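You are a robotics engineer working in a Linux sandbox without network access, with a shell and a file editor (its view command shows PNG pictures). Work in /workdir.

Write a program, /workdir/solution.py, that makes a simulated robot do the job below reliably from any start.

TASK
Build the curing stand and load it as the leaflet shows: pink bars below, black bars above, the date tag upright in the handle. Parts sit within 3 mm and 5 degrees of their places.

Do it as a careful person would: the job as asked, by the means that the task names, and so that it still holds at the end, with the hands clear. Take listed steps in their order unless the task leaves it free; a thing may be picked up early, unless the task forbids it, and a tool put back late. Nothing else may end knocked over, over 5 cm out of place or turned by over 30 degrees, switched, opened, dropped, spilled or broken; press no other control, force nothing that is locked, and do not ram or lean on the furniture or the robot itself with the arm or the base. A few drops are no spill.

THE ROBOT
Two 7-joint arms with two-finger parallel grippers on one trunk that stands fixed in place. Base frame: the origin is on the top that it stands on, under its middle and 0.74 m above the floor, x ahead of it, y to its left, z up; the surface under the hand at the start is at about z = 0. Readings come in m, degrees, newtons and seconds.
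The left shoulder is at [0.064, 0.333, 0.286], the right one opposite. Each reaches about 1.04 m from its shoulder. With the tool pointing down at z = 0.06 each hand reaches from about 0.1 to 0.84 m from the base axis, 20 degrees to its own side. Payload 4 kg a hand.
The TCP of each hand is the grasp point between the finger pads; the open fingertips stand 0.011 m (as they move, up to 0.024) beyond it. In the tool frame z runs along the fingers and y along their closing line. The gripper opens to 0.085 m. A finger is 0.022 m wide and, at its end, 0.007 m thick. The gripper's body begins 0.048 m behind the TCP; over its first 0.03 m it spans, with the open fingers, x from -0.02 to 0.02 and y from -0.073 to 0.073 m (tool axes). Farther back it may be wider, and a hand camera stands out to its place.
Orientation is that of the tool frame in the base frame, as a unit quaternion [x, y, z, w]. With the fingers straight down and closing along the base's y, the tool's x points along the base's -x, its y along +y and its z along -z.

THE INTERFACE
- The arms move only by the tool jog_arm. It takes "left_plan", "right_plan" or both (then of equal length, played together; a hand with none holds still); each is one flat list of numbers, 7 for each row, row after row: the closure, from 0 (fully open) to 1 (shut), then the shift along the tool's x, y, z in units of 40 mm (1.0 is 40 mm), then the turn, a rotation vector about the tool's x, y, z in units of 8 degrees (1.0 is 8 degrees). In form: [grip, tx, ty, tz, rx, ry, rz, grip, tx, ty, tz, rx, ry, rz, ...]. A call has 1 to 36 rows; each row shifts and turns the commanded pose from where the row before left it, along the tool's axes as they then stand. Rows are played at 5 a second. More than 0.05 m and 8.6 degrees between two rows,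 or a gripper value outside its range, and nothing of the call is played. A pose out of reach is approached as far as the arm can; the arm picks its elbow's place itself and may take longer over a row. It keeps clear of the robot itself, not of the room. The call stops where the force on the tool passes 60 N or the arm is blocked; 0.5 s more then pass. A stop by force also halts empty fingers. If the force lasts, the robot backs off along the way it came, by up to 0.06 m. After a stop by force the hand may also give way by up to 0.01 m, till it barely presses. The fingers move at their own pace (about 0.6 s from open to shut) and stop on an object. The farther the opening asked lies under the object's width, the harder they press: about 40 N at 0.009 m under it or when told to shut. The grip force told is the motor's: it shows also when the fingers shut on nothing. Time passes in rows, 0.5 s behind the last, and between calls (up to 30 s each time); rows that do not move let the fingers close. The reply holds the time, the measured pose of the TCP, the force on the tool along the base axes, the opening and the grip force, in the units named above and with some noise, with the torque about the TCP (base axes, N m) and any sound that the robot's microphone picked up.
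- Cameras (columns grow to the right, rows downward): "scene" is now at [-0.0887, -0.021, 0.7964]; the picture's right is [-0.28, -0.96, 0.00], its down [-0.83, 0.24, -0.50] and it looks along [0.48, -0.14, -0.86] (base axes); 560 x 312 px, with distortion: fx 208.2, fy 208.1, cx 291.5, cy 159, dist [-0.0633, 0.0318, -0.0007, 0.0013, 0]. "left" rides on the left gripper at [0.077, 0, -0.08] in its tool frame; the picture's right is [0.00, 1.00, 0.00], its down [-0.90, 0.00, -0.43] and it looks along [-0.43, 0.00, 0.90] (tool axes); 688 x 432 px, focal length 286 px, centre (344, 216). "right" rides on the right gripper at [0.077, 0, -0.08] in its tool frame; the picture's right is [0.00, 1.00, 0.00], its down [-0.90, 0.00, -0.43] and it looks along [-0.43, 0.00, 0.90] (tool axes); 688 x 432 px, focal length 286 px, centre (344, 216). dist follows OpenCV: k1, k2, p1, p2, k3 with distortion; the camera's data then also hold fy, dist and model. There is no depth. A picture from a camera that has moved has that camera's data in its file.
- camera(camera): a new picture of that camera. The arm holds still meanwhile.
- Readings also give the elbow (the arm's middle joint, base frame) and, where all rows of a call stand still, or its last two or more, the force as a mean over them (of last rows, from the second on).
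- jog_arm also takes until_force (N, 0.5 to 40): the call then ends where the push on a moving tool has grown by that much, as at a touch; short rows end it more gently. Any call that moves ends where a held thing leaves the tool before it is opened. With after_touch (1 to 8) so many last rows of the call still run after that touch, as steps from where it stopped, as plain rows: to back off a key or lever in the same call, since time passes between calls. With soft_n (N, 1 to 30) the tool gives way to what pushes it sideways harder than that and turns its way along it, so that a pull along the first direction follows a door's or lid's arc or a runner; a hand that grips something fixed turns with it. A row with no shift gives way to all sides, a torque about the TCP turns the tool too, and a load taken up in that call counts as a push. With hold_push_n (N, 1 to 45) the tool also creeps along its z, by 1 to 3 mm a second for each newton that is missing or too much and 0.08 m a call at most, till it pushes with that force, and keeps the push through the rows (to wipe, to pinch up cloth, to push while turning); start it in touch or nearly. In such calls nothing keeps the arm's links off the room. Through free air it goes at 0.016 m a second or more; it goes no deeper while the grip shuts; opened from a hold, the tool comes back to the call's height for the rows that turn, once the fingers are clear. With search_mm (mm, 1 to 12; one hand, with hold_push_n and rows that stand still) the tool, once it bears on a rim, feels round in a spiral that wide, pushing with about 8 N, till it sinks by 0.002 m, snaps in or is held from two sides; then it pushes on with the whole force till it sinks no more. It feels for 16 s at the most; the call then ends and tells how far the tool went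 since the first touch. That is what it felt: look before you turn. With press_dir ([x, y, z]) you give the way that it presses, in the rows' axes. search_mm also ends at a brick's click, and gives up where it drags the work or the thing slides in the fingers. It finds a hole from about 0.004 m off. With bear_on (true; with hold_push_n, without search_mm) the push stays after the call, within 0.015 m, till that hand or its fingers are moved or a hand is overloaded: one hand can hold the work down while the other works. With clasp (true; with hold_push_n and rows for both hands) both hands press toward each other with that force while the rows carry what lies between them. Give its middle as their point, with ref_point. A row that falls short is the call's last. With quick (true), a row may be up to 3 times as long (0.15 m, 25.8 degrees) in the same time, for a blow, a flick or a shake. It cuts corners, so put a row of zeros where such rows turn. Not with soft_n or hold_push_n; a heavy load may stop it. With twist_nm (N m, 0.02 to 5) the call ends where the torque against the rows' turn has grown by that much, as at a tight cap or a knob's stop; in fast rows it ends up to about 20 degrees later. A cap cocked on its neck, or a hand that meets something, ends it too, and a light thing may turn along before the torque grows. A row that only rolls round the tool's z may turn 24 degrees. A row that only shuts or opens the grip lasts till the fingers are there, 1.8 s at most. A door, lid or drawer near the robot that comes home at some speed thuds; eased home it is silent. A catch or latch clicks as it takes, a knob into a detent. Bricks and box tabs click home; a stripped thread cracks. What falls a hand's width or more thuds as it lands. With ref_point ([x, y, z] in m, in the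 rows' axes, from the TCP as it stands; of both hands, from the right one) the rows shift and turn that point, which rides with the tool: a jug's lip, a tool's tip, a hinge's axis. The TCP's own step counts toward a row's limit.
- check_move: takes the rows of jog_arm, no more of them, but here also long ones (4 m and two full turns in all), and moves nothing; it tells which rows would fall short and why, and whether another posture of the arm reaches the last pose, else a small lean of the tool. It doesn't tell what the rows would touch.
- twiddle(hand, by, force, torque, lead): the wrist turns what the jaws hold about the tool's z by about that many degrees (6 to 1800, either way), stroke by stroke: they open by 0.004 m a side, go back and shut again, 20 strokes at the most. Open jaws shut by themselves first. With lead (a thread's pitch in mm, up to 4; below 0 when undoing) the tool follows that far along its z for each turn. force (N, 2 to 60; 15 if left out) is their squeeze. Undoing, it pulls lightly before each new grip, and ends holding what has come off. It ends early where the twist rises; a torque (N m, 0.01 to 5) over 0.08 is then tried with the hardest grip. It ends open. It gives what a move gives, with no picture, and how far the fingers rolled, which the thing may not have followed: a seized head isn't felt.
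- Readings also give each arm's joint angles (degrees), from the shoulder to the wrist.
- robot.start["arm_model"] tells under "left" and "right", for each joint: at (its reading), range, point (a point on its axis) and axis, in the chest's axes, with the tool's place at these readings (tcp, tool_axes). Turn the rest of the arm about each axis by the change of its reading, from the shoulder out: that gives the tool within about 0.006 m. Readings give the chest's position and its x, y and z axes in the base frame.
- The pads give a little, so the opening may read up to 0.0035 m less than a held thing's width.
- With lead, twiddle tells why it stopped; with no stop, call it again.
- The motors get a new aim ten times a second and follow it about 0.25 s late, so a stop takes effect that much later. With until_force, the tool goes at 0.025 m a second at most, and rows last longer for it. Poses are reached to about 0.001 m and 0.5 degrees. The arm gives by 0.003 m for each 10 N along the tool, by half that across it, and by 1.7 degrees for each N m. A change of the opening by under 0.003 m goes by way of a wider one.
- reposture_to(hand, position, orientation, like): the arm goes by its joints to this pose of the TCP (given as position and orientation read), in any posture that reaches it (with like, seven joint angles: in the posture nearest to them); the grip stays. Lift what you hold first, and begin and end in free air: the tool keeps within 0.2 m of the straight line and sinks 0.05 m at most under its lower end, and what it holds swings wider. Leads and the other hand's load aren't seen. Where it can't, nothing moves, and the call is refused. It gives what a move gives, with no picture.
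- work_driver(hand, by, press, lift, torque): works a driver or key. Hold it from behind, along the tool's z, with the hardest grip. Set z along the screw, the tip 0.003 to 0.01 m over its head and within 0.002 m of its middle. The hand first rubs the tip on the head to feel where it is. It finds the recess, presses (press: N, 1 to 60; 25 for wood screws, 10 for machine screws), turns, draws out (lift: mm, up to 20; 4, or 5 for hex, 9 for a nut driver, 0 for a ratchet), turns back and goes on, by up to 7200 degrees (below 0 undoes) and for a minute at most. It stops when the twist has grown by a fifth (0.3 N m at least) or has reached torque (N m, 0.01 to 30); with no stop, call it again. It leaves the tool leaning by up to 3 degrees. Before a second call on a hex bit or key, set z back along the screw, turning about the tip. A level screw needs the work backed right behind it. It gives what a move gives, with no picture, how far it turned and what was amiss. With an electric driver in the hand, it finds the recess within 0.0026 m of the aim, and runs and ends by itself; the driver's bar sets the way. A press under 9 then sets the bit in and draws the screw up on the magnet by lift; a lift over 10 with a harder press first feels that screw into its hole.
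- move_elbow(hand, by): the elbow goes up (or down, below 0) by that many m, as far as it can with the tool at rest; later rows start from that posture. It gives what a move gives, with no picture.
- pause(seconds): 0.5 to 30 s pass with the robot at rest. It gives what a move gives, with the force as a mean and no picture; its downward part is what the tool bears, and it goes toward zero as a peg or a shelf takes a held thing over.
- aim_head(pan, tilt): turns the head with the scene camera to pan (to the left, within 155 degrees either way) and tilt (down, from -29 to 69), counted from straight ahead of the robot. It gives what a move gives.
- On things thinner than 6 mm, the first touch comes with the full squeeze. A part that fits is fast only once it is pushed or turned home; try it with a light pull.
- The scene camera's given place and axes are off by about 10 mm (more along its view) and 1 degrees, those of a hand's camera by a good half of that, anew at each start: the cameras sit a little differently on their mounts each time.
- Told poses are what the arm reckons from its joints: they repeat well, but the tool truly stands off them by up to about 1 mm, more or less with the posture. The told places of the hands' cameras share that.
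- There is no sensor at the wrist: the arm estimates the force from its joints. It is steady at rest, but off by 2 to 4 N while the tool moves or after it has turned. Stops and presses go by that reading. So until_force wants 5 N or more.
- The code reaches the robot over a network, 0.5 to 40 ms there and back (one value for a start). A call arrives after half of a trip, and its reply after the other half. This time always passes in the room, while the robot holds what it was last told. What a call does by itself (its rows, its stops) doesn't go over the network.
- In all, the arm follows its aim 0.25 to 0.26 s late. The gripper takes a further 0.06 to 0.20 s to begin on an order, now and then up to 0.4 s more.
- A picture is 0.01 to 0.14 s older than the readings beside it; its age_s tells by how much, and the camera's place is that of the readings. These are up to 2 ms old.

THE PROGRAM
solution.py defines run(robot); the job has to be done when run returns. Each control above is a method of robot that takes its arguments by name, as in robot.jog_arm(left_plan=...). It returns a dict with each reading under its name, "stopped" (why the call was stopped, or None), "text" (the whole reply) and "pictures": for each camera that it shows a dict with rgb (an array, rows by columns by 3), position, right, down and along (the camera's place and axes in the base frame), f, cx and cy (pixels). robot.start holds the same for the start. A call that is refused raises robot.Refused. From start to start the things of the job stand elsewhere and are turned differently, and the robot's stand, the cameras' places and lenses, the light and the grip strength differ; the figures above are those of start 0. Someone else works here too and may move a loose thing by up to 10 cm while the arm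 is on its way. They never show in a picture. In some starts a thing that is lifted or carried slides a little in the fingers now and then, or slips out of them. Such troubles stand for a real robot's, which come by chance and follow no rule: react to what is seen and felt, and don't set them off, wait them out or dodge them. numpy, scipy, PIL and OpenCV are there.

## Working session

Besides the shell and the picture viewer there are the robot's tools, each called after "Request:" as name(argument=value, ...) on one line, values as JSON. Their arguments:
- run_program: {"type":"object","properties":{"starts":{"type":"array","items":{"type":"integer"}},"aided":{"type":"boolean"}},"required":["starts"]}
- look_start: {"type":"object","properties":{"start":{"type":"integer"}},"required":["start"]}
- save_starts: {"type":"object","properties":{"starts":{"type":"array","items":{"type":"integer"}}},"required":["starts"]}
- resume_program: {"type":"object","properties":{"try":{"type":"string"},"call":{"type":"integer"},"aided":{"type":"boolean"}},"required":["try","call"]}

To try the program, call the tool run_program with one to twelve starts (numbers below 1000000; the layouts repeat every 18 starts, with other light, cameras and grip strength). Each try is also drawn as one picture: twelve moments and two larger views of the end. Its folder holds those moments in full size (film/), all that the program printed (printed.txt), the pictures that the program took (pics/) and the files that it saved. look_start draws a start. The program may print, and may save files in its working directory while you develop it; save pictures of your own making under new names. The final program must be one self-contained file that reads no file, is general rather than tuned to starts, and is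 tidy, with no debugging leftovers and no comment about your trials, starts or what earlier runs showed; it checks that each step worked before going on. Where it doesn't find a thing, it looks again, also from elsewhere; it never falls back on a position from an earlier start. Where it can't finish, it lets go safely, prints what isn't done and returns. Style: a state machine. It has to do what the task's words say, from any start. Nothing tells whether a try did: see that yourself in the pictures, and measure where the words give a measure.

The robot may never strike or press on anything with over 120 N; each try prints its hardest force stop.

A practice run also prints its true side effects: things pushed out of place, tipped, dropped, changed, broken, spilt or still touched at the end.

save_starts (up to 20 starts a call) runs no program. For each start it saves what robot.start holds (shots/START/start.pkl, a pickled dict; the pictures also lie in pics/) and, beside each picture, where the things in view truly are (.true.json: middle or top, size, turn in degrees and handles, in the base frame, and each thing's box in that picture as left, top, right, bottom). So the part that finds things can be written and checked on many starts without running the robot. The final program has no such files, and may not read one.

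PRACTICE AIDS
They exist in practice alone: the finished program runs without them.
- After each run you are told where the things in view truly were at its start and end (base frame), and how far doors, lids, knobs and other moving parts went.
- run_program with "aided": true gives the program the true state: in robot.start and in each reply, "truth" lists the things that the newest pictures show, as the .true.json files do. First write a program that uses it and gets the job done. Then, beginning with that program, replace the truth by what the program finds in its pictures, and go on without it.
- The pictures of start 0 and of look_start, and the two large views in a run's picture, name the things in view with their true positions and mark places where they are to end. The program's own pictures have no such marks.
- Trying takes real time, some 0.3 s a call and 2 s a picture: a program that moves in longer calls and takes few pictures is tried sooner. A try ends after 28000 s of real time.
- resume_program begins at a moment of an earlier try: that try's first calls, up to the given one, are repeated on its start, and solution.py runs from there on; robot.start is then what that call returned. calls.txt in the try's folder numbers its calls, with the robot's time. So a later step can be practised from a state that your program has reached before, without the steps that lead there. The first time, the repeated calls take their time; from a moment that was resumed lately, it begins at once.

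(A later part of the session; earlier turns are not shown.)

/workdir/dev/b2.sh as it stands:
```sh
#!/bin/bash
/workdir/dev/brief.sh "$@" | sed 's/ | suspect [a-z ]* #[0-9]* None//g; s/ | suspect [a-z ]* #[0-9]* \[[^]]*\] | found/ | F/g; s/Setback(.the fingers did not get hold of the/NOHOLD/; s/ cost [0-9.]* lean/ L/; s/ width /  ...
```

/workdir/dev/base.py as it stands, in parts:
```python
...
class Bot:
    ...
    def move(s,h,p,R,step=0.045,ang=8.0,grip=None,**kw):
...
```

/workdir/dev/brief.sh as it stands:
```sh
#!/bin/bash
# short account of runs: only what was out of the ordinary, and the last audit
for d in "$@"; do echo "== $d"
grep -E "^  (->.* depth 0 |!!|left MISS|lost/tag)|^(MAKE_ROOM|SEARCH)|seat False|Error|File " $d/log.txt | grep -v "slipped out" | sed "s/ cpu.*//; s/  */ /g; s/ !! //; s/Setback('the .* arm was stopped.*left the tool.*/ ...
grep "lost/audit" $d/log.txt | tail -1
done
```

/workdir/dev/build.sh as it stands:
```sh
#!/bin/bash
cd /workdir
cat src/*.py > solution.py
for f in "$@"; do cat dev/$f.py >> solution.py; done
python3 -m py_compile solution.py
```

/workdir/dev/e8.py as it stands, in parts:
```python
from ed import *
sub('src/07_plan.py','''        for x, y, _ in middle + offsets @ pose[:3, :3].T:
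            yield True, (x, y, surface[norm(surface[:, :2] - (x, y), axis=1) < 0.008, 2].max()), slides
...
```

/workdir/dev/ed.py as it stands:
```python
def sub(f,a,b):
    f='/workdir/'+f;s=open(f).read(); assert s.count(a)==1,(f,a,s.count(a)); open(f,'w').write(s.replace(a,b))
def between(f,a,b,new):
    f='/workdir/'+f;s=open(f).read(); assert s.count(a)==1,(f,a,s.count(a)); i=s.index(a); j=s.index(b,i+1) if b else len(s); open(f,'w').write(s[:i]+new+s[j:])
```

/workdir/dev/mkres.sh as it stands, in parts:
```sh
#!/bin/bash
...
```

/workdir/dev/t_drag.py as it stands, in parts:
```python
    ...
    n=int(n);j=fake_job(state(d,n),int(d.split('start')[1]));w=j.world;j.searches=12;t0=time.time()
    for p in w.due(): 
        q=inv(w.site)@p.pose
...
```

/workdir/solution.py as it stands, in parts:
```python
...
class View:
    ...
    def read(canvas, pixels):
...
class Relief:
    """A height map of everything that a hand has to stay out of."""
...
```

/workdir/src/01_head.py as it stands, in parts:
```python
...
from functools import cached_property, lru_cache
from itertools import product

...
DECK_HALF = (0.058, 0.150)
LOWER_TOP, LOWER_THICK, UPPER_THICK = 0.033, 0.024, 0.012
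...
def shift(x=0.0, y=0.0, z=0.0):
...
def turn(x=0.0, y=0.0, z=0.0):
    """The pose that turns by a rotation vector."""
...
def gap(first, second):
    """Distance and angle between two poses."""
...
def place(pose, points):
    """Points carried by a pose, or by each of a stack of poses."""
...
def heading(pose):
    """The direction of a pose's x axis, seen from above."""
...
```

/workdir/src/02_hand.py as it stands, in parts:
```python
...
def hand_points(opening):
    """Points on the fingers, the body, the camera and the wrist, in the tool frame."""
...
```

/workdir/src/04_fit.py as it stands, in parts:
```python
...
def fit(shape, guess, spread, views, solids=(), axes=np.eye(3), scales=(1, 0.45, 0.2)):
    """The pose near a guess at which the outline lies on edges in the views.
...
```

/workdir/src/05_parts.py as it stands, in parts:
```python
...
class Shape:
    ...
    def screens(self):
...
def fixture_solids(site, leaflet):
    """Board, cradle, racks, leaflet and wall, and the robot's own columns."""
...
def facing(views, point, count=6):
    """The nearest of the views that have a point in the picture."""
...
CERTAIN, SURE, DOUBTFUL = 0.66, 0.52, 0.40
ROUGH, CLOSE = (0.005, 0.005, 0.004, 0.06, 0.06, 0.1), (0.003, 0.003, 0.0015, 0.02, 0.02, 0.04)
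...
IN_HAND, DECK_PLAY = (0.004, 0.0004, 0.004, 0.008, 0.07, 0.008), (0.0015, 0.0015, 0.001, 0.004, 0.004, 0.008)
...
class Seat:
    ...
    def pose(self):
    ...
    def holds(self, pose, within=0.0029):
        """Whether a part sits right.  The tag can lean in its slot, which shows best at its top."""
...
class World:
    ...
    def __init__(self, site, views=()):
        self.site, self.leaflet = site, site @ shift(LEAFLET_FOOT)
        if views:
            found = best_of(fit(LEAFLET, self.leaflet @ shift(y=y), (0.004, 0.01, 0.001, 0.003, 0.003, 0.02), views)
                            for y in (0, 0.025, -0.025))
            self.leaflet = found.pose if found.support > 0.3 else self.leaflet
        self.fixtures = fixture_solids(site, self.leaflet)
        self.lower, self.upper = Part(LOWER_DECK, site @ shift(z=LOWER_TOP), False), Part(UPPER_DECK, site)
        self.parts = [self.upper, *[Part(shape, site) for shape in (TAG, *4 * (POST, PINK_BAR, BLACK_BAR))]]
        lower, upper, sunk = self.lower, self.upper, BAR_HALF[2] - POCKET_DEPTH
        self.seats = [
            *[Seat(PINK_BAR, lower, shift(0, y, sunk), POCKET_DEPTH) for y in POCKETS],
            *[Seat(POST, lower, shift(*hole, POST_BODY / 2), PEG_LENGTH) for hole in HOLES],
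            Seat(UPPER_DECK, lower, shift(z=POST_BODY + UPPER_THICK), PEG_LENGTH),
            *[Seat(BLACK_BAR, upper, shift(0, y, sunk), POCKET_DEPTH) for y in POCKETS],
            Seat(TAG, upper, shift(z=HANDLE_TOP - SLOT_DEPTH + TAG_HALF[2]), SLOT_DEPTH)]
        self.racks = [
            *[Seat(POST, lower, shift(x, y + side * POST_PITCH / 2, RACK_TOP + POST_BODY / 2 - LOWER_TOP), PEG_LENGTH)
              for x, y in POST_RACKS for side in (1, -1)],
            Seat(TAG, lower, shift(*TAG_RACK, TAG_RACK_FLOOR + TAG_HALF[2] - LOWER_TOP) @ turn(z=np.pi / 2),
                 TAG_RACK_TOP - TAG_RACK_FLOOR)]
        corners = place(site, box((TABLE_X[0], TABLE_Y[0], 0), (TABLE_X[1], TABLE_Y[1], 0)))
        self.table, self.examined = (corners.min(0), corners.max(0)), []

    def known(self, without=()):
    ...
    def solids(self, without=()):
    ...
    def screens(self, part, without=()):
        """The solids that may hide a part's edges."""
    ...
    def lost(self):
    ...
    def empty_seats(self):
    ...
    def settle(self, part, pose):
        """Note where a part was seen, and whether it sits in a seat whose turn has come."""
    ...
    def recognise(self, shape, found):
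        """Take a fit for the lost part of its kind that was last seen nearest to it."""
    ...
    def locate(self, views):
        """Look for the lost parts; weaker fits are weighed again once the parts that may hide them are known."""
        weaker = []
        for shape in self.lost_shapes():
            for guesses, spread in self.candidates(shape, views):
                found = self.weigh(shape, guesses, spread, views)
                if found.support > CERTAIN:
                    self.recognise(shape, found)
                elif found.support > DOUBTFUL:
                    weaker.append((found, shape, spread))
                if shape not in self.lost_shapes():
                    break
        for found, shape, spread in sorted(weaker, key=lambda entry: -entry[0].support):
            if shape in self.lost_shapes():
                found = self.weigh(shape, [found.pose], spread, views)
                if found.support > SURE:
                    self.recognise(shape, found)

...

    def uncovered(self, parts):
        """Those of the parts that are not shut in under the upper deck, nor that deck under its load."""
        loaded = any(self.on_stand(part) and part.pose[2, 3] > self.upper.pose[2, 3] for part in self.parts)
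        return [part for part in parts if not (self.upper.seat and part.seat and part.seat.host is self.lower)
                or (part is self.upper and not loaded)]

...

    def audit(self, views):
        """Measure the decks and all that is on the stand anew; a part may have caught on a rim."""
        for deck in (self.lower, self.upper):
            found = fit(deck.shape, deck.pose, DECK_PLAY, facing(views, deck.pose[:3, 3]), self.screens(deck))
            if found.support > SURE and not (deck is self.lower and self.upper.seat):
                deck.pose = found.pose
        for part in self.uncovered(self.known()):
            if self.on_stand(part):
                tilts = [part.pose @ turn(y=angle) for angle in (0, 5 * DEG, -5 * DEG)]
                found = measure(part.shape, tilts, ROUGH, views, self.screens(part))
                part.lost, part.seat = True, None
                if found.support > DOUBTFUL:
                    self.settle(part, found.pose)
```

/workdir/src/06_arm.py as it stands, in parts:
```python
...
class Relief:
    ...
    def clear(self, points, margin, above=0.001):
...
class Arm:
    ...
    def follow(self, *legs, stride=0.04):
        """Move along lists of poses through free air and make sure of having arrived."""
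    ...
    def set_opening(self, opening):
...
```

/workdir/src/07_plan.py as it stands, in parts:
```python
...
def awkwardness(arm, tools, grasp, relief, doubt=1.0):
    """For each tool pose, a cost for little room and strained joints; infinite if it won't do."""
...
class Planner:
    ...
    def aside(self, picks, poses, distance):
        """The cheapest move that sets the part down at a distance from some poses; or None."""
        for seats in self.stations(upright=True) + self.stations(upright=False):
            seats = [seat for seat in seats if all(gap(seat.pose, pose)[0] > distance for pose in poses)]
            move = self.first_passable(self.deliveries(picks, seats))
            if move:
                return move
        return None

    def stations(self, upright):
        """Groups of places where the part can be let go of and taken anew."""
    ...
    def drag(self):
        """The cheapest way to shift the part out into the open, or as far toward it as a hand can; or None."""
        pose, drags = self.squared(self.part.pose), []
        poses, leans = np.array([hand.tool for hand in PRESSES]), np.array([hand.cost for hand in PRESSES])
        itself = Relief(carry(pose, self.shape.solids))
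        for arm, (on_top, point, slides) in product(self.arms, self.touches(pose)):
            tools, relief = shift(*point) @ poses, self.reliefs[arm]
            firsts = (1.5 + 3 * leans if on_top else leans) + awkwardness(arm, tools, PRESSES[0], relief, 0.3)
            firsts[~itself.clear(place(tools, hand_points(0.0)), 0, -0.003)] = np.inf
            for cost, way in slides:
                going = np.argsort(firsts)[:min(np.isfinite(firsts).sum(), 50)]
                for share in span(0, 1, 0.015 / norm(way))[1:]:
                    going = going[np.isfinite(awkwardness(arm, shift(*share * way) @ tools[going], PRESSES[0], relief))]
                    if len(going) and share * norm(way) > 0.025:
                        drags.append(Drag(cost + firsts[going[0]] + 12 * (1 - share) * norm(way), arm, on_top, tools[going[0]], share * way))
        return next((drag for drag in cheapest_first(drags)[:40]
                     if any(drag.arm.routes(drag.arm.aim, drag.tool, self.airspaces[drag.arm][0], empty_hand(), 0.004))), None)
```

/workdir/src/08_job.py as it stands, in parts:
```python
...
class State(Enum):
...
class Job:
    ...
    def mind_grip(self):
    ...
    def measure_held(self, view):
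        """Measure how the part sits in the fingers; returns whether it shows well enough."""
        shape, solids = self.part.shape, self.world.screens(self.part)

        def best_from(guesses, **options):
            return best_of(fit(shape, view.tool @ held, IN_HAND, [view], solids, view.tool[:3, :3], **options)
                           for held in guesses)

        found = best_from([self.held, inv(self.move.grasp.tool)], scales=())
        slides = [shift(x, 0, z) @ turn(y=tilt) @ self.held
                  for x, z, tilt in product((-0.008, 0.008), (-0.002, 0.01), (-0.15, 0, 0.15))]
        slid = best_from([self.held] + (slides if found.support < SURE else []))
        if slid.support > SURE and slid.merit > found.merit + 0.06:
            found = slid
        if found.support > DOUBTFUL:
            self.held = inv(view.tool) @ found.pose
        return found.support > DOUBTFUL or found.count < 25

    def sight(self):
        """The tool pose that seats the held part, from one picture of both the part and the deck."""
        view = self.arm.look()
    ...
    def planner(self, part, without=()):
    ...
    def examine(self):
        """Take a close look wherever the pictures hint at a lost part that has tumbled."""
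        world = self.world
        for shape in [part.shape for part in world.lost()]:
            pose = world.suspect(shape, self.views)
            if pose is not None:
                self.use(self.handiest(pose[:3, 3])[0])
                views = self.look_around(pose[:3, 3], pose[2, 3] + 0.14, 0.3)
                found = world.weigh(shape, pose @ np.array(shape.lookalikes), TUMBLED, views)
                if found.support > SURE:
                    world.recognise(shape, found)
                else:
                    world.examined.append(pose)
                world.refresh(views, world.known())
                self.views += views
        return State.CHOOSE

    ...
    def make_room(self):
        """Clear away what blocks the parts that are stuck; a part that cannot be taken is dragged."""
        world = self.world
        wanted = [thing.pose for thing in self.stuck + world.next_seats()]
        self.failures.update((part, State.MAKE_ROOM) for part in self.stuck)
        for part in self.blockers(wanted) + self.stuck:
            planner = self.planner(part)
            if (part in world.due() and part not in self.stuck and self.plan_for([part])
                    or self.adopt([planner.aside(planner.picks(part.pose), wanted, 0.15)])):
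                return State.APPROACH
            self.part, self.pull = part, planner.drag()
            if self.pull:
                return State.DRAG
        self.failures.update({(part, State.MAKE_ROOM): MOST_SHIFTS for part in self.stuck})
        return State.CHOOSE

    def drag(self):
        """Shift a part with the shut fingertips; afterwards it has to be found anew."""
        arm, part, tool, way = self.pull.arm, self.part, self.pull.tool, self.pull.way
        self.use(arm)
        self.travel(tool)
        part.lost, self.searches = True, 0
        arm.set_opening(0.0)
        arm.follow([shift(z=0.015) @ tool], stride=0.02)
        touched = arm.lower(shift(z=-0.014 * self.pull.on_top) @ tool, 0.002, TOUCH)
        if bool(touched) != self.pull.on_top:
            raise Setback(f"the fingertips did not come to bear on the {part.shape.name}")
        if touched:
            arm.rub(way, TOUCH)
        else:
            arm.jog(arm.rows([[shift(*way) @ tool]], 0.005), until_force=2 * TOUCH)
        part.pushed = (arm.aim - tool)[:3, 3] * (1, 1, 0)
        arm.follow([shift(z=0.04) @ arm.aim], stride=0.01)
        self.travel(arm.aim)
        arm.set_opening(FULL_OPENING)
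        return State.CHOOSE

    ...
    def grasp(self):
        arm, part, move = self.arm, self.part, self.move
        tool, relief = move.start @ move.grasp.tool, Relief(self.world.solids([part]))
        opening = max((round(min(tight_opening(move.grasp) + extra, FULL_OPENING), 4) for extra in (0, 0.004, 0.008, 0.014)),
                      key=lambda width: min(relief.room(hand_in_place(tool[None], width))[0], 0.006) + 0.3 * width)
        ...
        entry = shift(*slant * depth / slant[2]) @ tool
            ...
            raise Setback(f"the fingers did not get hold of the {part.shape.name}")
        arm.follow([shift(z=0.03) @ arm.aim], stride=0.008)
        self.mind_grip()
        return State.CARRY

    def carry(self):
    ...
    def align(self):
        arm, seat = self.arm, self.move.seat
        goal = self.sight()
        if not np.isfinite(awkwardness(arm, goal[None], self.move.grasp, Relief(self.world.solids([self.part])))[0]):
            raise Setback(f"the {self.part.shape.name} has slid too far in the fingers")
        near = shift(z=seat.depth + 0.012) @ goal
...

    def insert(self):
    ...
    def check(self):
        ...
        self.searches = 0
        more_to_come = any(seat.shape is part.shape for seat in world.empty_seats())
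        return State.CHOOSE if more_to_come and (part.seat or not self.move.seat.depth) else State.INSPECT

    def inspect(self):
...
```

```bash
cd /workdir && python3 - <<'E'
import sys; sys.path.insert(0,'dev')
from ed import *
P='src/05_parts.py'
sub(P,'''        self.table, self.examined = (corners.min(0), corners.max(0)), []''','''        self.table, self.examined, self.dragged = (corners.min(0), corners.max(0)), [], []''')
sub(P,'''        """Look for the lost parts; weaker fits are weighed again once the parts that may hide them are known."""
        weaker = []
''','''        """Look for the lost parts; weaker fits are weighed again once the parts that may hide them are known."""
        weaker, missing = [], len(self.lost())
''')
sub(P,'''                if found.support > SURE:
                    self.recognise(shape, found)

    def candidates''','''                if found.support > SURE:
                    self.recognise(shape, found)
        if 0 < len(self.lost()) < missing:
            self.locate(views)

    def candidates''')
sub(P,'''    def uncovered(self, parts):''','''    def way_from_under(self, part):
        """The level shift that takes a part out from under the upper deck, so that it can be lifted."""
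        local = place(inv(self.upper.pose) @ part.pose, part.shape.points)
        length, axis, side = min((DECK_HALF[axis] + 0.006 - (side * local[:, axis]).min(), axis, side)
                                 for axis, side in product((0, 1), (1, -1)))
        return side * max(length, 0) * self.upper.pose[:3, axis] * (local[:, 2].max() < -UPPER_THICK)

    def uncovered(self, parts):''')
between(P,'    def audit(self, views):','        for part in self.uncovered(self.known()):','''    def follow(self, deck, pose):
        """Note that a deck was pushed, and what sits in it too; the lower one takes the board along."""
        motion = pose @ inv(deck.pose)
        for part in [deck, *self.known()]:
            if part is deck or part.seat and deck in (self.lower, part.seat.host):
                part.pose = pose if part is deck else motion @ part.pose
        if deck is self.lower:
            self.site = shift(*pose[:2, 3]) @ turn(z=heading(pose))
            self.fixtures = fixture_solids(self.site, self.leaflet)

    def audit(self, views):
        """Measure the decks and all that is on the stand anew; a part may have caught on a rim."""
        for deck in (self.lower, self.upper):
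            near, far = (fit(deck.shape, deck.pose, spread, facing(views, deck.pose[:3, 3]), self.screens(deck))
                         for spread in (DECK_PLAY, ROUGH))
            if far.support > SURE and far.merit > near.merit + 0.06:
                self.follow(deck, far.pose)
            elif near.support > SURE and not (deck is self.lower and self.upper.seat):
                deck.pose = near.pose
''')
sub(P,'''                if found.support > DOUBTFUL:
                    self.settle(part, found.pose)
''','''                if found.support > DOUBTFUL:
                    self.settle(part, found.pose)
        if not (self.upper.seat and self.upper.seat.holds(self.upper.pose, within=0.004)):
            for part in self.parts:
                part.seat = None if part is self.upper or part.seat and part.seat.host is self.upper else part.seat
''')
Q='src/07_plan.py'
sub(Q,'''        for seats in self.stations(upright=True) + self.stations(upright=False):
            seats =''','''        other_ends = map(self.spots, self.shape.rests[0][2][1:])
        for seats in chain(self.stations(upright=True), self.stations(upright=False), other_ends):
            seats =''')
sub('src/01_head.py','from itertools import product','from itertools import chain, product')
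sub(Q,'''            firsts[~itself.clear(place(tools, hand_points(0.0)), 0, -0.003)] = np.inf
            for cost, way in slides:
                going =''','''            firsts[~itself.clear(place(tools, hand_points(0.0)), 0, -0.003)] = np.inf
            for cost, way in slides:
                cost += 3 * sum(gap(old.tool, shift(*point))[0] < 0.04 and old.way @ way > 0 and old.on_top == on_top
                                for old in self.world.dragged)
                going =''')
J='src/08_job.py'
sub(J,'''            self.part, self.pull = part, planner.drag()
''','''            self.part, self.pull = part, None if part is world.upper else planner.drag()
''')
sub(J,'''        part.lost, self.searches = True, 0
        arm.set_opening(0.0)''','''        self.world.dragged.append(self.pull)
        part.lost, self.searches = True, 0
        arm.set_opening(0.0)''')
sub(J,'''        arm.follow([shift(z=0.03) @ arm.aim], stride=0.008)
        self.mind_grip()
        return State.CARRY''','''        lifted = shift(z=0.03) @ arm.aim
        arm.follow([lifted], [shift(*self.world.way_from_under(part)) @ lifted], stride=0.008)
        self.mind_grip()
        return State.CARRY''')
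sub(J,'''        more_to_come = any(seat.shape is part.shape for seat in world.empty_seats())
        return State.CHOOSE if more_to_come and (part.seat or not self.move.seat.depth) else State.INSPECT''','''        more_to_come = any(seat.shape is part.shape for seat in world.empty_seats())
        as_planned = not self.reroutes and (part.seat or not self.move.seat.depth)
        return State.CHOOSE if more_to_come and as_planned else State.INSPECT''')
E
cd dev && sed -i 's/^    for p in w.due(): $/    for p in w.due():\n        if abs(p.pose[2,2]-1)>0.05 and not (p.shape is POST and abs(p.pose[2,2])>0.95) or p.shape is TAG: j.failures[p]=1\n        else: continue/' t_drag.py && 
(python3 t_drag.py 033_start6:343 033_start16:329 033_start9:537 &
python3 t_drag.py 033_start13:659 033_start10:390 033_start10:396 030_start5:526; wait) 2>&1 | cut -c1-200
```

```text
033_start6 343 post site [-181.  104.   18.] up [0.27 0.96 0.  ] z [-0.2   0.98  0.  ]
   move upper deck right 2.8 lean 15 [ 332. -580.   12.] APPROACH 3s
033_start16 329 post site [-116.  152.   18.] up [-0.12  0.99 -0.  ] z [-0.99 -0.15 -0.  ]
   move upper deck right 1.2 lean 0 [142.  80.  12.] APPROACH 4s
033_start9 537 post site [-94.   3.  21.] up [ 0.26  0.97 -0.  ] z [-0.01 -1.   -0.  ]
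   move upper deck left 1.2 lean 0 [142. -70.  12.] APPROACH 6s
033_start13 659 date tag site [-102.   34.   31.] up [ 0.01 -0.    1.  ] z [0.01 0.   1.  ]
   drag date tag right False 1.2 [-92.  14.  53.] z [ 0.42  0.   -0.91] x [-0.91  0.   -0.42] [-32.  56.   0.] DRAG 18s
033_start10 390 black bar site [ 132. -306.   14.] up [0. 1. 0.] z [ 0.71 -0.7   0.  ]
   move black bar right 5.9 lean 75 [ 392. -240.   23.] APPROACH 11s
033_start10 396 black bar site [-178.  -71.   50.] up [-0.01  0.   -1.  ] z [-0.   -0.01 -1.  ]
033_start10 396 black bar site [ 132. -306.   14.] up [0. 1. 0.] z [ 0.71 -0.7   0.  ]
   move black bar right 5.9 lean 75 [ 392. -240.   23.] APPROACH 11s
030_start5 526 post site [  88. -196.    9.] up [1.   0.08 0.  ] z [ 0. -1.  0.]
   drag post right True 5.5 [  88. -226.   42.] z [-0.  0. -1.] x [-0.5  -0.87  0.  ] [   0. -110.    0.] DRAG 6s
```

```bash
cd /workdir && python3 - <<'E'
import sys; sys.path.insert(0,'dev')
from ed import *
Q='src/07_plan.py'
sub(Q,'''                cost += 3 * sum(gap(old.tool, shift(*point))[0] < 0.04 and old.way @ way > 0 and old.on_top == on_top
                                for old in self.world.dragged)
''','''                cost += 3 * sum(old.on_top == on_top and old.way @ way > 0 for old in futile)
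''')
sub(Q,'''        itself = Relief(carry(pose, self.shape.solids))
''','''        itself = Relief(carry(pose, self.shape.solids))
        futile = [old for start, old in self.world.dragged if gap(start, pose)[0] < 0.012]
''')
sub('src/08_job.py','self.world.dragged.append(self.pull)','self.world.dragged.append((part.pose, self.pull))')
E
grep -n "^CHOOSE" runs/033_start17/log.txt | awk -F'#' '$2+0>670 && $2+0<700'; dev/mkres.sh 033_start6:343 033_start16:329 033_start13:685 033_start17:688 033_start10:396; python3 -c "import ast;ast.parse(open('solution.py').read())"; tail -12 solution.py | head -4 | cut -c1-250
```

```text
1723:CHOOSE (#675)
1764:CHOOSE (#688)
    _JOB[0] = job = Job(_Robot(robot))
    _, d, n = min([(713.9,'033_start6',343),(625.4,'033_start16',329),(1336.6,'033_start13',685),(1359.3,'033_start17',688),(772.2,'033_start10',396),], key=lambda c: abs(c[0] - robot.start['t'])); L('RESUMED', d, n, robot.start['t'])
    s = pickle.load(open('/workdir/runs/%s/s%03d.pkl' % (d, n), 'rb')); _N[0] = n
    w = job.world = World(s['site']); w.lower.pose = s['lower']
```

Request:
resume_program(try="033_start16", call=329)

```text
start 16: the program ran to its end; ended at 1313 s after 367 calls; force stops 0; side effects: none; picture: runs/034_start16/film.png
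truly, at the start (base frame, m): upper deck middle [0.306, 0.003, 0.035], turned 88.0 degrees; post middle [0.322, 0.235, 0.077], turned -90.0 degrees; post middle [0.322, 0.3, 0.077], turned -90.0 degrees; post middle [0.322, -0.195, 0.077], turned -90.0 degrees; post middle [0.322, -0.26, 0.077], turned -90.0 degrees; rose soap middle [0.282, 0.37, 0.051], turned 1.0 degrees; rose soap middle [0.372, -0.468, 0.042], turned -132.0 degrees; rose soap middle [0.445, 0.326, 0.051], turned -132.0 degrees; rose soap middle [0.304, -0.322, 0.051], turned 27.0 degrees; charcoal soap middle [0.47, -0.29, 0.051], turned -155.0 degrees; charcoal soap middle [0.334, 0.527, 0.042], turned 113.0 degrees; charcoal soap middle [0.585, -0.348, 0.014], turned -72.0 degrees; charcoal soap middle [0.58, 0.351, 0.014], turned 80.0 degrees; date tag middle [0.25, -0.227, 0.036], turned -90.0 degrees; leaflet middle [0.632, 0.02, 0.133], turned -90.0 degrees; lower deck middle [0.442, 0.02, 0.021], turned -90.0 degrees
truly, at the end (base frame, m): upper deck middle [0.442, 0.02, 0.159], turned 90.0 degrees; post middle [0.399, 0.156, 0.083], turned -76.0 degrees; post middle [0.485, 0.155, 0.083], turned -180.0 degrees; post middle [0.485, -0.115, 0.083], turned -60.0 degrees; post middle [0.399, -0.115, 0.083], turned 150.0 degrees; rose soap middle [0.442, 0.115, 0.069], turned 0.0 degrees; rose soap middle [0.442, -0.024, 0.069], turned 0.0 degrees; rose soap middle [0.442, 0.065, 0.069], turned 180.0 degrees; rose soap middle [0.441, -0.075, 0.069], turned -180.0 degrees; charcoal soap middle [0.443, -0.074, 0.181], turned 180.0 degrees; charcoal soap middle [0.443, 0.116, 0.181], turned 0.0 degrees; charcoal soap middle [0.443, 0.066, 0.181], turned 0.0 degrees; charcoal soap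 middle [0.443, -0.025, 0.181], turned 0.0 degrees; date tag middle [0.442, 0.02, 0.196], turned 180.0 degrees; washcloth middle [0.306, -0.853, 0.02], its own corners [[0.313, -0.857, 0.003], [0.36, -0.958, 0.003], [0.207, -0.831, 0.003], [0.35, -0.712, 0.004]], 32% lying open; slat middle [0.147, -0.765, 0.009], turned -92.0 degrees
approach: the post is not where it was
grasp: the left arm was stopped: stopped in row 7 (left hand): the held thing left the tool; the commanded pose is now the measured one
done
```

```bash
cd /workdir && dev/b2.sh runs/034_start16 | head -14
```

```text
== runs/034_start16
MAKE_ROOM (#352)
 -> upper deck 0 right L 0 w14 from [306 2.75 21] to [142 79 12 ]
Setback('the post is not where it was') | S#378 | found post 0.68 [327 172 18] u[-0.12 0.99 -0 ]
held post True #396 [5.8 0.1 -4.8 0.1 2.7 0.1]
held post True #400 [-5.5 -0 4.2 -0.1 -2 -0 ]
 -> black bar 13 left L 90 w75 from [579 353 14] to [282 -80 23 ]
 -> black bar 13 left L 60 w75 from [282 -80 23] to [462 259 50 ]
SLIP | S#531 | found black bar 0.68 [280 -79 23] u[-0 1 -0.04]
 -> black bar 13 left L 60 w75 from [280 -78 22] to [462 359 50 ]
 -> black bar 10 right L 90 w75 from [584 -348 13] to [282 19 23 ]
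held black bar True #595 [-0.1 -0 2.9 0.1 4.8 0 ]
 -> black bar 10 right L 60 w75 from [281 19 22] to [282 -80 50 ]
held black bar True #616 [-3 0.1 5.1 -0 -5.2 -0 ] |  left MISS
```

Request:
resume_program(try="033_start17", call=688)

```text
start 17: the program ran to its end; ended at 1665 s after 158 calls; force stops 0; side effects: none; picture: runs/035_start17/film.png
truly, at the start (base frame, m): upper deck middle [0.21, 0.082, 0.035], turned 139.0 degrees; post middle [0.322, 0.285, 0.077], turned -90.0 degrees; post middle [0.322, 0.35, 0.077], turned -90.0 degrees; post middle [0.322, -0.145, 0.077], turned -90.0 degrees; post middle [0.322, -0.21, 0.077], turned -90.0 degrees; rose soap middle [0.279, 0.447, 0.051], turned 92.0 degrees; rose soap middle [0.23, -0.12, 0.051], turned -6.0 degrees; rose soap middle [0.38, 0.377, 0.051], turned -111.0 degrees; rose soap middle [0.342, -0.285, 0.051], turned -166.0 degrees; charcoal soap middle [0.453, -0.321, 0.051], turned -150.0 degrees; charcoal soap middle [0.572, 0.389, 0.014], turned 55.0 degrees; charcoal soap middle [0.09, -0.149, 0.042], turned 101.0 degrees; charcoal soap middle [0.425, 0.49, 0.051], turned 102.0 degrees; date tag middle [0.25, -0.177, 0.036], turned -90.0 degrees; leaflet middle [0.632, 0.072, 0.133], turned -90.0 degrees; lower deck middle [0.442, 0.07, 0.021], turned -90.0 degrees
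truly, at the end (base frame, m): upper deck middle [0.443, 0.071, 0.159], turned -90.0 degrees; post middle [0.399, -0.064, 0.083], turned 165.0 degrees; post middle [0.485, 0.205, 0.083], turned -74.0 degrees; post middle [0.485, -0.065, 0.083], turned -74.0 degrees; post middle [0.399, 0.205, 0.083], turned -14.0 degrees; rose soap middle [0.443, 0.025, 0.069], turned 0.0 degrees; rose soap middle [0.442, 0.114, 0.069], turned 180.0 degrees; rose soap middle [0.442, 0.165, 0.069], turned -179.0 degrees; rose soap middle [0.442, -0.025, 0.069], turned -180.0 degrees; charcoal soap middle [0.444, 0.116, 0.181], turned -180.0 degrees; charcoal soap middle [0.443, 0.025, 0.181], turned 0.0 degrees; charcoal soap middle [0.444, -0.024, 0.181], turned -180.0 degrees; charcoal soap middle [0.443, 0.166, 0.181], turned 0.0 degrees; date tag middle [0.442, 0.071, 0.196], turned 0.0 degrees; washcloth middle [0.306, -0.803, 0.02], its own corners [[0.313, -0.807, 0.003], [0.36, -0.908, 0.003], [0.207, -0.781, 0.003], [0.35, -0.662, 0.004]], 32% lying open; slat middle [0.147, -0.715, 0.009], turned -92.0 degrees
done
```

Request:
resume_program(try="033_start13", call=685)

```text
start 13: the program ran to its end; ended at 1529 s after 94 calls; force stops 0; side effects: none; picture: runs/036_start13/film.png
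truly, at the start (base frame, m): upper deck middle [0.232, 0.02, 0.035], turned -90.0 degrees; post middle [0.272, 0.235, 0.077], turned -90.0 degrees; post middle [0.272, 0.3, 0.077], turned -90.0 degrees; post middle [0.272, -0.195, 0.077], turned -90.0 degrees; post middle [0.272, -0.26, 0.077], turned -90.0 degrees; rose soap middle [0.351, 0.288, 0.051], turned -52.0 degrees; rose soap middle [0.121, -0.031, 0.042], turned -38.0 degrees; rose soap middle [0.537, 0.413, 0.042], turned -167.0 degrees; rose soap middle [0.377, -0.183, 0.051], turned -60.0 degrees; charcoal soap middle [0.545, -0.406, 0.014], turned 86.0 degrees; charcoal soap middle [0.267, 0.383, 0.051], turned 175.0 degrees; charcoal soap middle [0.285, -0.349, 0.051], turned -29.0 degrees; charcoal soap middle [0.423, 0.37, 0.051], turned 179.0 degrees; date tag middle [0.2, -0.227, 0.036], turned -90.0 degrees; leaflet middle [0.583, 0.039, 0.133], turned -91.0 degrees; lower deck middle [0.392, 0.02, 0.021], turned -90.0 degrees
truly, at the end (base frame, m): upper deck middle [0.392, 0.021, 0.159], turned -90.0 degrees; post middle [0.349, 0.155, 0.083], turned -149.0 degrees; post middle [0.349, -0.115, 0.083], turned -60.0 degrees; post middle [0.435, 0.155, 0.083], turned 90.0 degrees; post middle [0.435, -0.115, 0.083], turned 16.0 degrees; rose soap middle [0.392, 0.065, 0.069], turned 0.0 degrees; rose soap middle [0.392, -0.075, 0.069], turned 0.0 degrees; rose soap middle [0.392, 0.115, 0.069], turned 180.0 degrees; rose soap middle [0.392, -0.025, 0.069], turned 180.0 degrees; charcoal soap middle [0.393, -0.073, 0.181], turned -179.0 degrees; charcoal soap middle [0.392, 0.116, 0.181], turned 1.0 degrees; charcoal soap middle [0.391, 0.066, 0.181], turned -180.0 degrees; charcoal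 soap middle [0.393, -0.024, 0.181], turned -180.0 degrees; date tag middle [0.392, 0.021, 0.196], turned -180.0 degrees; washcloth middle [0.256, -0.854, 0.02], its own corners [[0.263, -0.857, 0.003], [0.31, -0.958, 0.003], [0.157, -0.831, 0.003], [0.3, -0.712, 0.004]], 32% lying open; slat middle [0.097, -0.765, 0.009], turned -92.0 degrees
align: the date tag has slid too far in the fingers
reroute: had to put the date tag down
done
```

```bash
cd /workdir && dev/b2.sh runs/036_start13 | head -14; awk '/^GRASP/{p=1} /^CHOOSE/&&p{exit} p' runs/036_start13/log.txt | grep -v "  err\| look" | sed 's/ J=\[[^]]*\]//; s/jog_arm //; s/ sig .* at / at /' | cut -c1-130 | head -40
```

```text
== runs/036_start13
 -> date tag 1 right L 90 w45 from [282 77 11 ] to [413 260 11 ]
Setback('the date tag has slid too far in the fingers')
Setback('had to put the date tag down') | S#705 | found date tag 0.82 [411 261 11] u[0 1 0]
 seat False lost False
 lost/tag top -0.3
  lost/audit da0.8/1.1 bl0.8/0.5 bl1.0/0.3 bl0.6/0.6 bl0.6/0.7
GRASP (#688)
   #689 1360s r rows=5  p=[280.4  78.1 137.6] F=[ 1.  1. -6.] w=85.3 g=0
   #690 1362s r rows=3  p=[280.2  78.5 137.8] F=[ 1.  2. -5.] w=67.2 g=0
   #691 1364s r rows=7  p=[280.   77.8  42.9] F=[-0.  1. -4.] w=67.2 g=0
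   #692 1365s r rows=3 {'until_force': 12} p=[280.5  78.5  35.4] F=[-0. -0.  0.] w=67.2 g=0
   #693 1366s r rows=3  p=[280.6  78.5  35.3] F=[ 0.  0. -0.] w=53.2 g=0
   #694 1368s r rows=6 {'until_force': 7.0} p=[279.5  77.8  32.3] F=[ 1. -1.  0.] w=53.2 g=0 STOP stopped in row 6 (right hand): t
   #695 1370s r rows=3  p=[278.9  78.8  33.8] F=[0. 1. 3.] w=44.8 g=34
      fit0 date tag s=0.80 n=85 d [-0.05  0.14 -0.41  0.04 -1.67 -0.05] at [281.08  79.52  11.33]
      fit0 date tag s=0.81 n=85 d [ 1.23  0.14 -0.61  0.04 -1.93 -0.05] at [281.06  79.51  11.2 ]
      fit date tag s=0.80 n=85 d [-0.05  0.14 -0.41  0.04 -1.67 -0.05] at [281.08  79.52  11.33]
   #697 1371s r rows=7  p=[279.6  77.9  62.4] F=[-1.  0. -1.] w=44.8 g=34
CARRY (#697)
   #698 1376s r rows=19  p=[411.1 260.3 136.1] F=[ 2.  2. -1.] w=44.8 g=34
ALIGN (#698)
      fit0 date tag s=0.81 n=85 d [ 0.35  0.2   0.01  0.05 -0.52 -0.06] at [414.49 259.97 113.79]
      fit0 date tag s=0.78 n=86 d [ 1.47  0.27 -0.54  0.05 -1.75 -0.05] at [414.44 260.04 113.67]
      fit date tag s=0.81 n=85 d [ 0.35  0.2   0.01  0.05 -0.52 -0.06] at [414.49 259.97 113.79]
      fit lower deck s=0.79 n=22 d [ 0.37  0.28 -0.05 -0.01  0.   -0.07] at [392.75  20.82  33.16]
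  !! Setback('the date tag has slid too far in the fingers')
RECOVER (#699)
   #700 1377s r rows=2  p=[411.1 260.3 136.3] F=[ 1.  2. -1.] w=44.8 g=34
REROUTE (#700)
   #701 1379s r rows=5  p=[410.2 260.3 136.1] F=[ 2.  2. -2.] w=44.8 g=34
   #702 1385s r rows=31 {'until_force': 8} p=[408.8 260.7  34. ] F=[-2. -2.  2.] w=44.8 g=34 STOP stopped in row 29 (right hand): 
   #703 1386s r rows=3  p=[408.8 260.6  34. ] F=[-1. -1.  1.] w=52.8 g=0
  !! Setback('had to put the date tag down')
RECOVER (#703)
   #704 1389s r rows=10  p=[409.5 260.5 192.8] F=[-1. -2. -0.] w=52.8 g=0
   #705 1390s r rows=3  p=[409.4 260.5 192.8] F=[-1. -2. -0.] w=85.3 g=0
```

```bash
cd /workdir && python3 - <<'E'
import sys; sys.path.insert(0,'dev')
from ed import *
sub('src/08_job.py','''        goal = self.sight()
        if not np.isfinite(awkwardness(arm, goal[None], self.move.grasp, Relief(self.world.solids([self.part])))[0]):
''','''        goal, relief = self.sight(), Relief(self.world.solids([self.part]))
        lowest = goal if seat.depth else shift(z=0.002) @ goal
        if np.isinf(awkwardness(arm, lowest[None], self.move.grasp, relief)):
''')
E
dev/build.sh log
```

```text
(no output)
```

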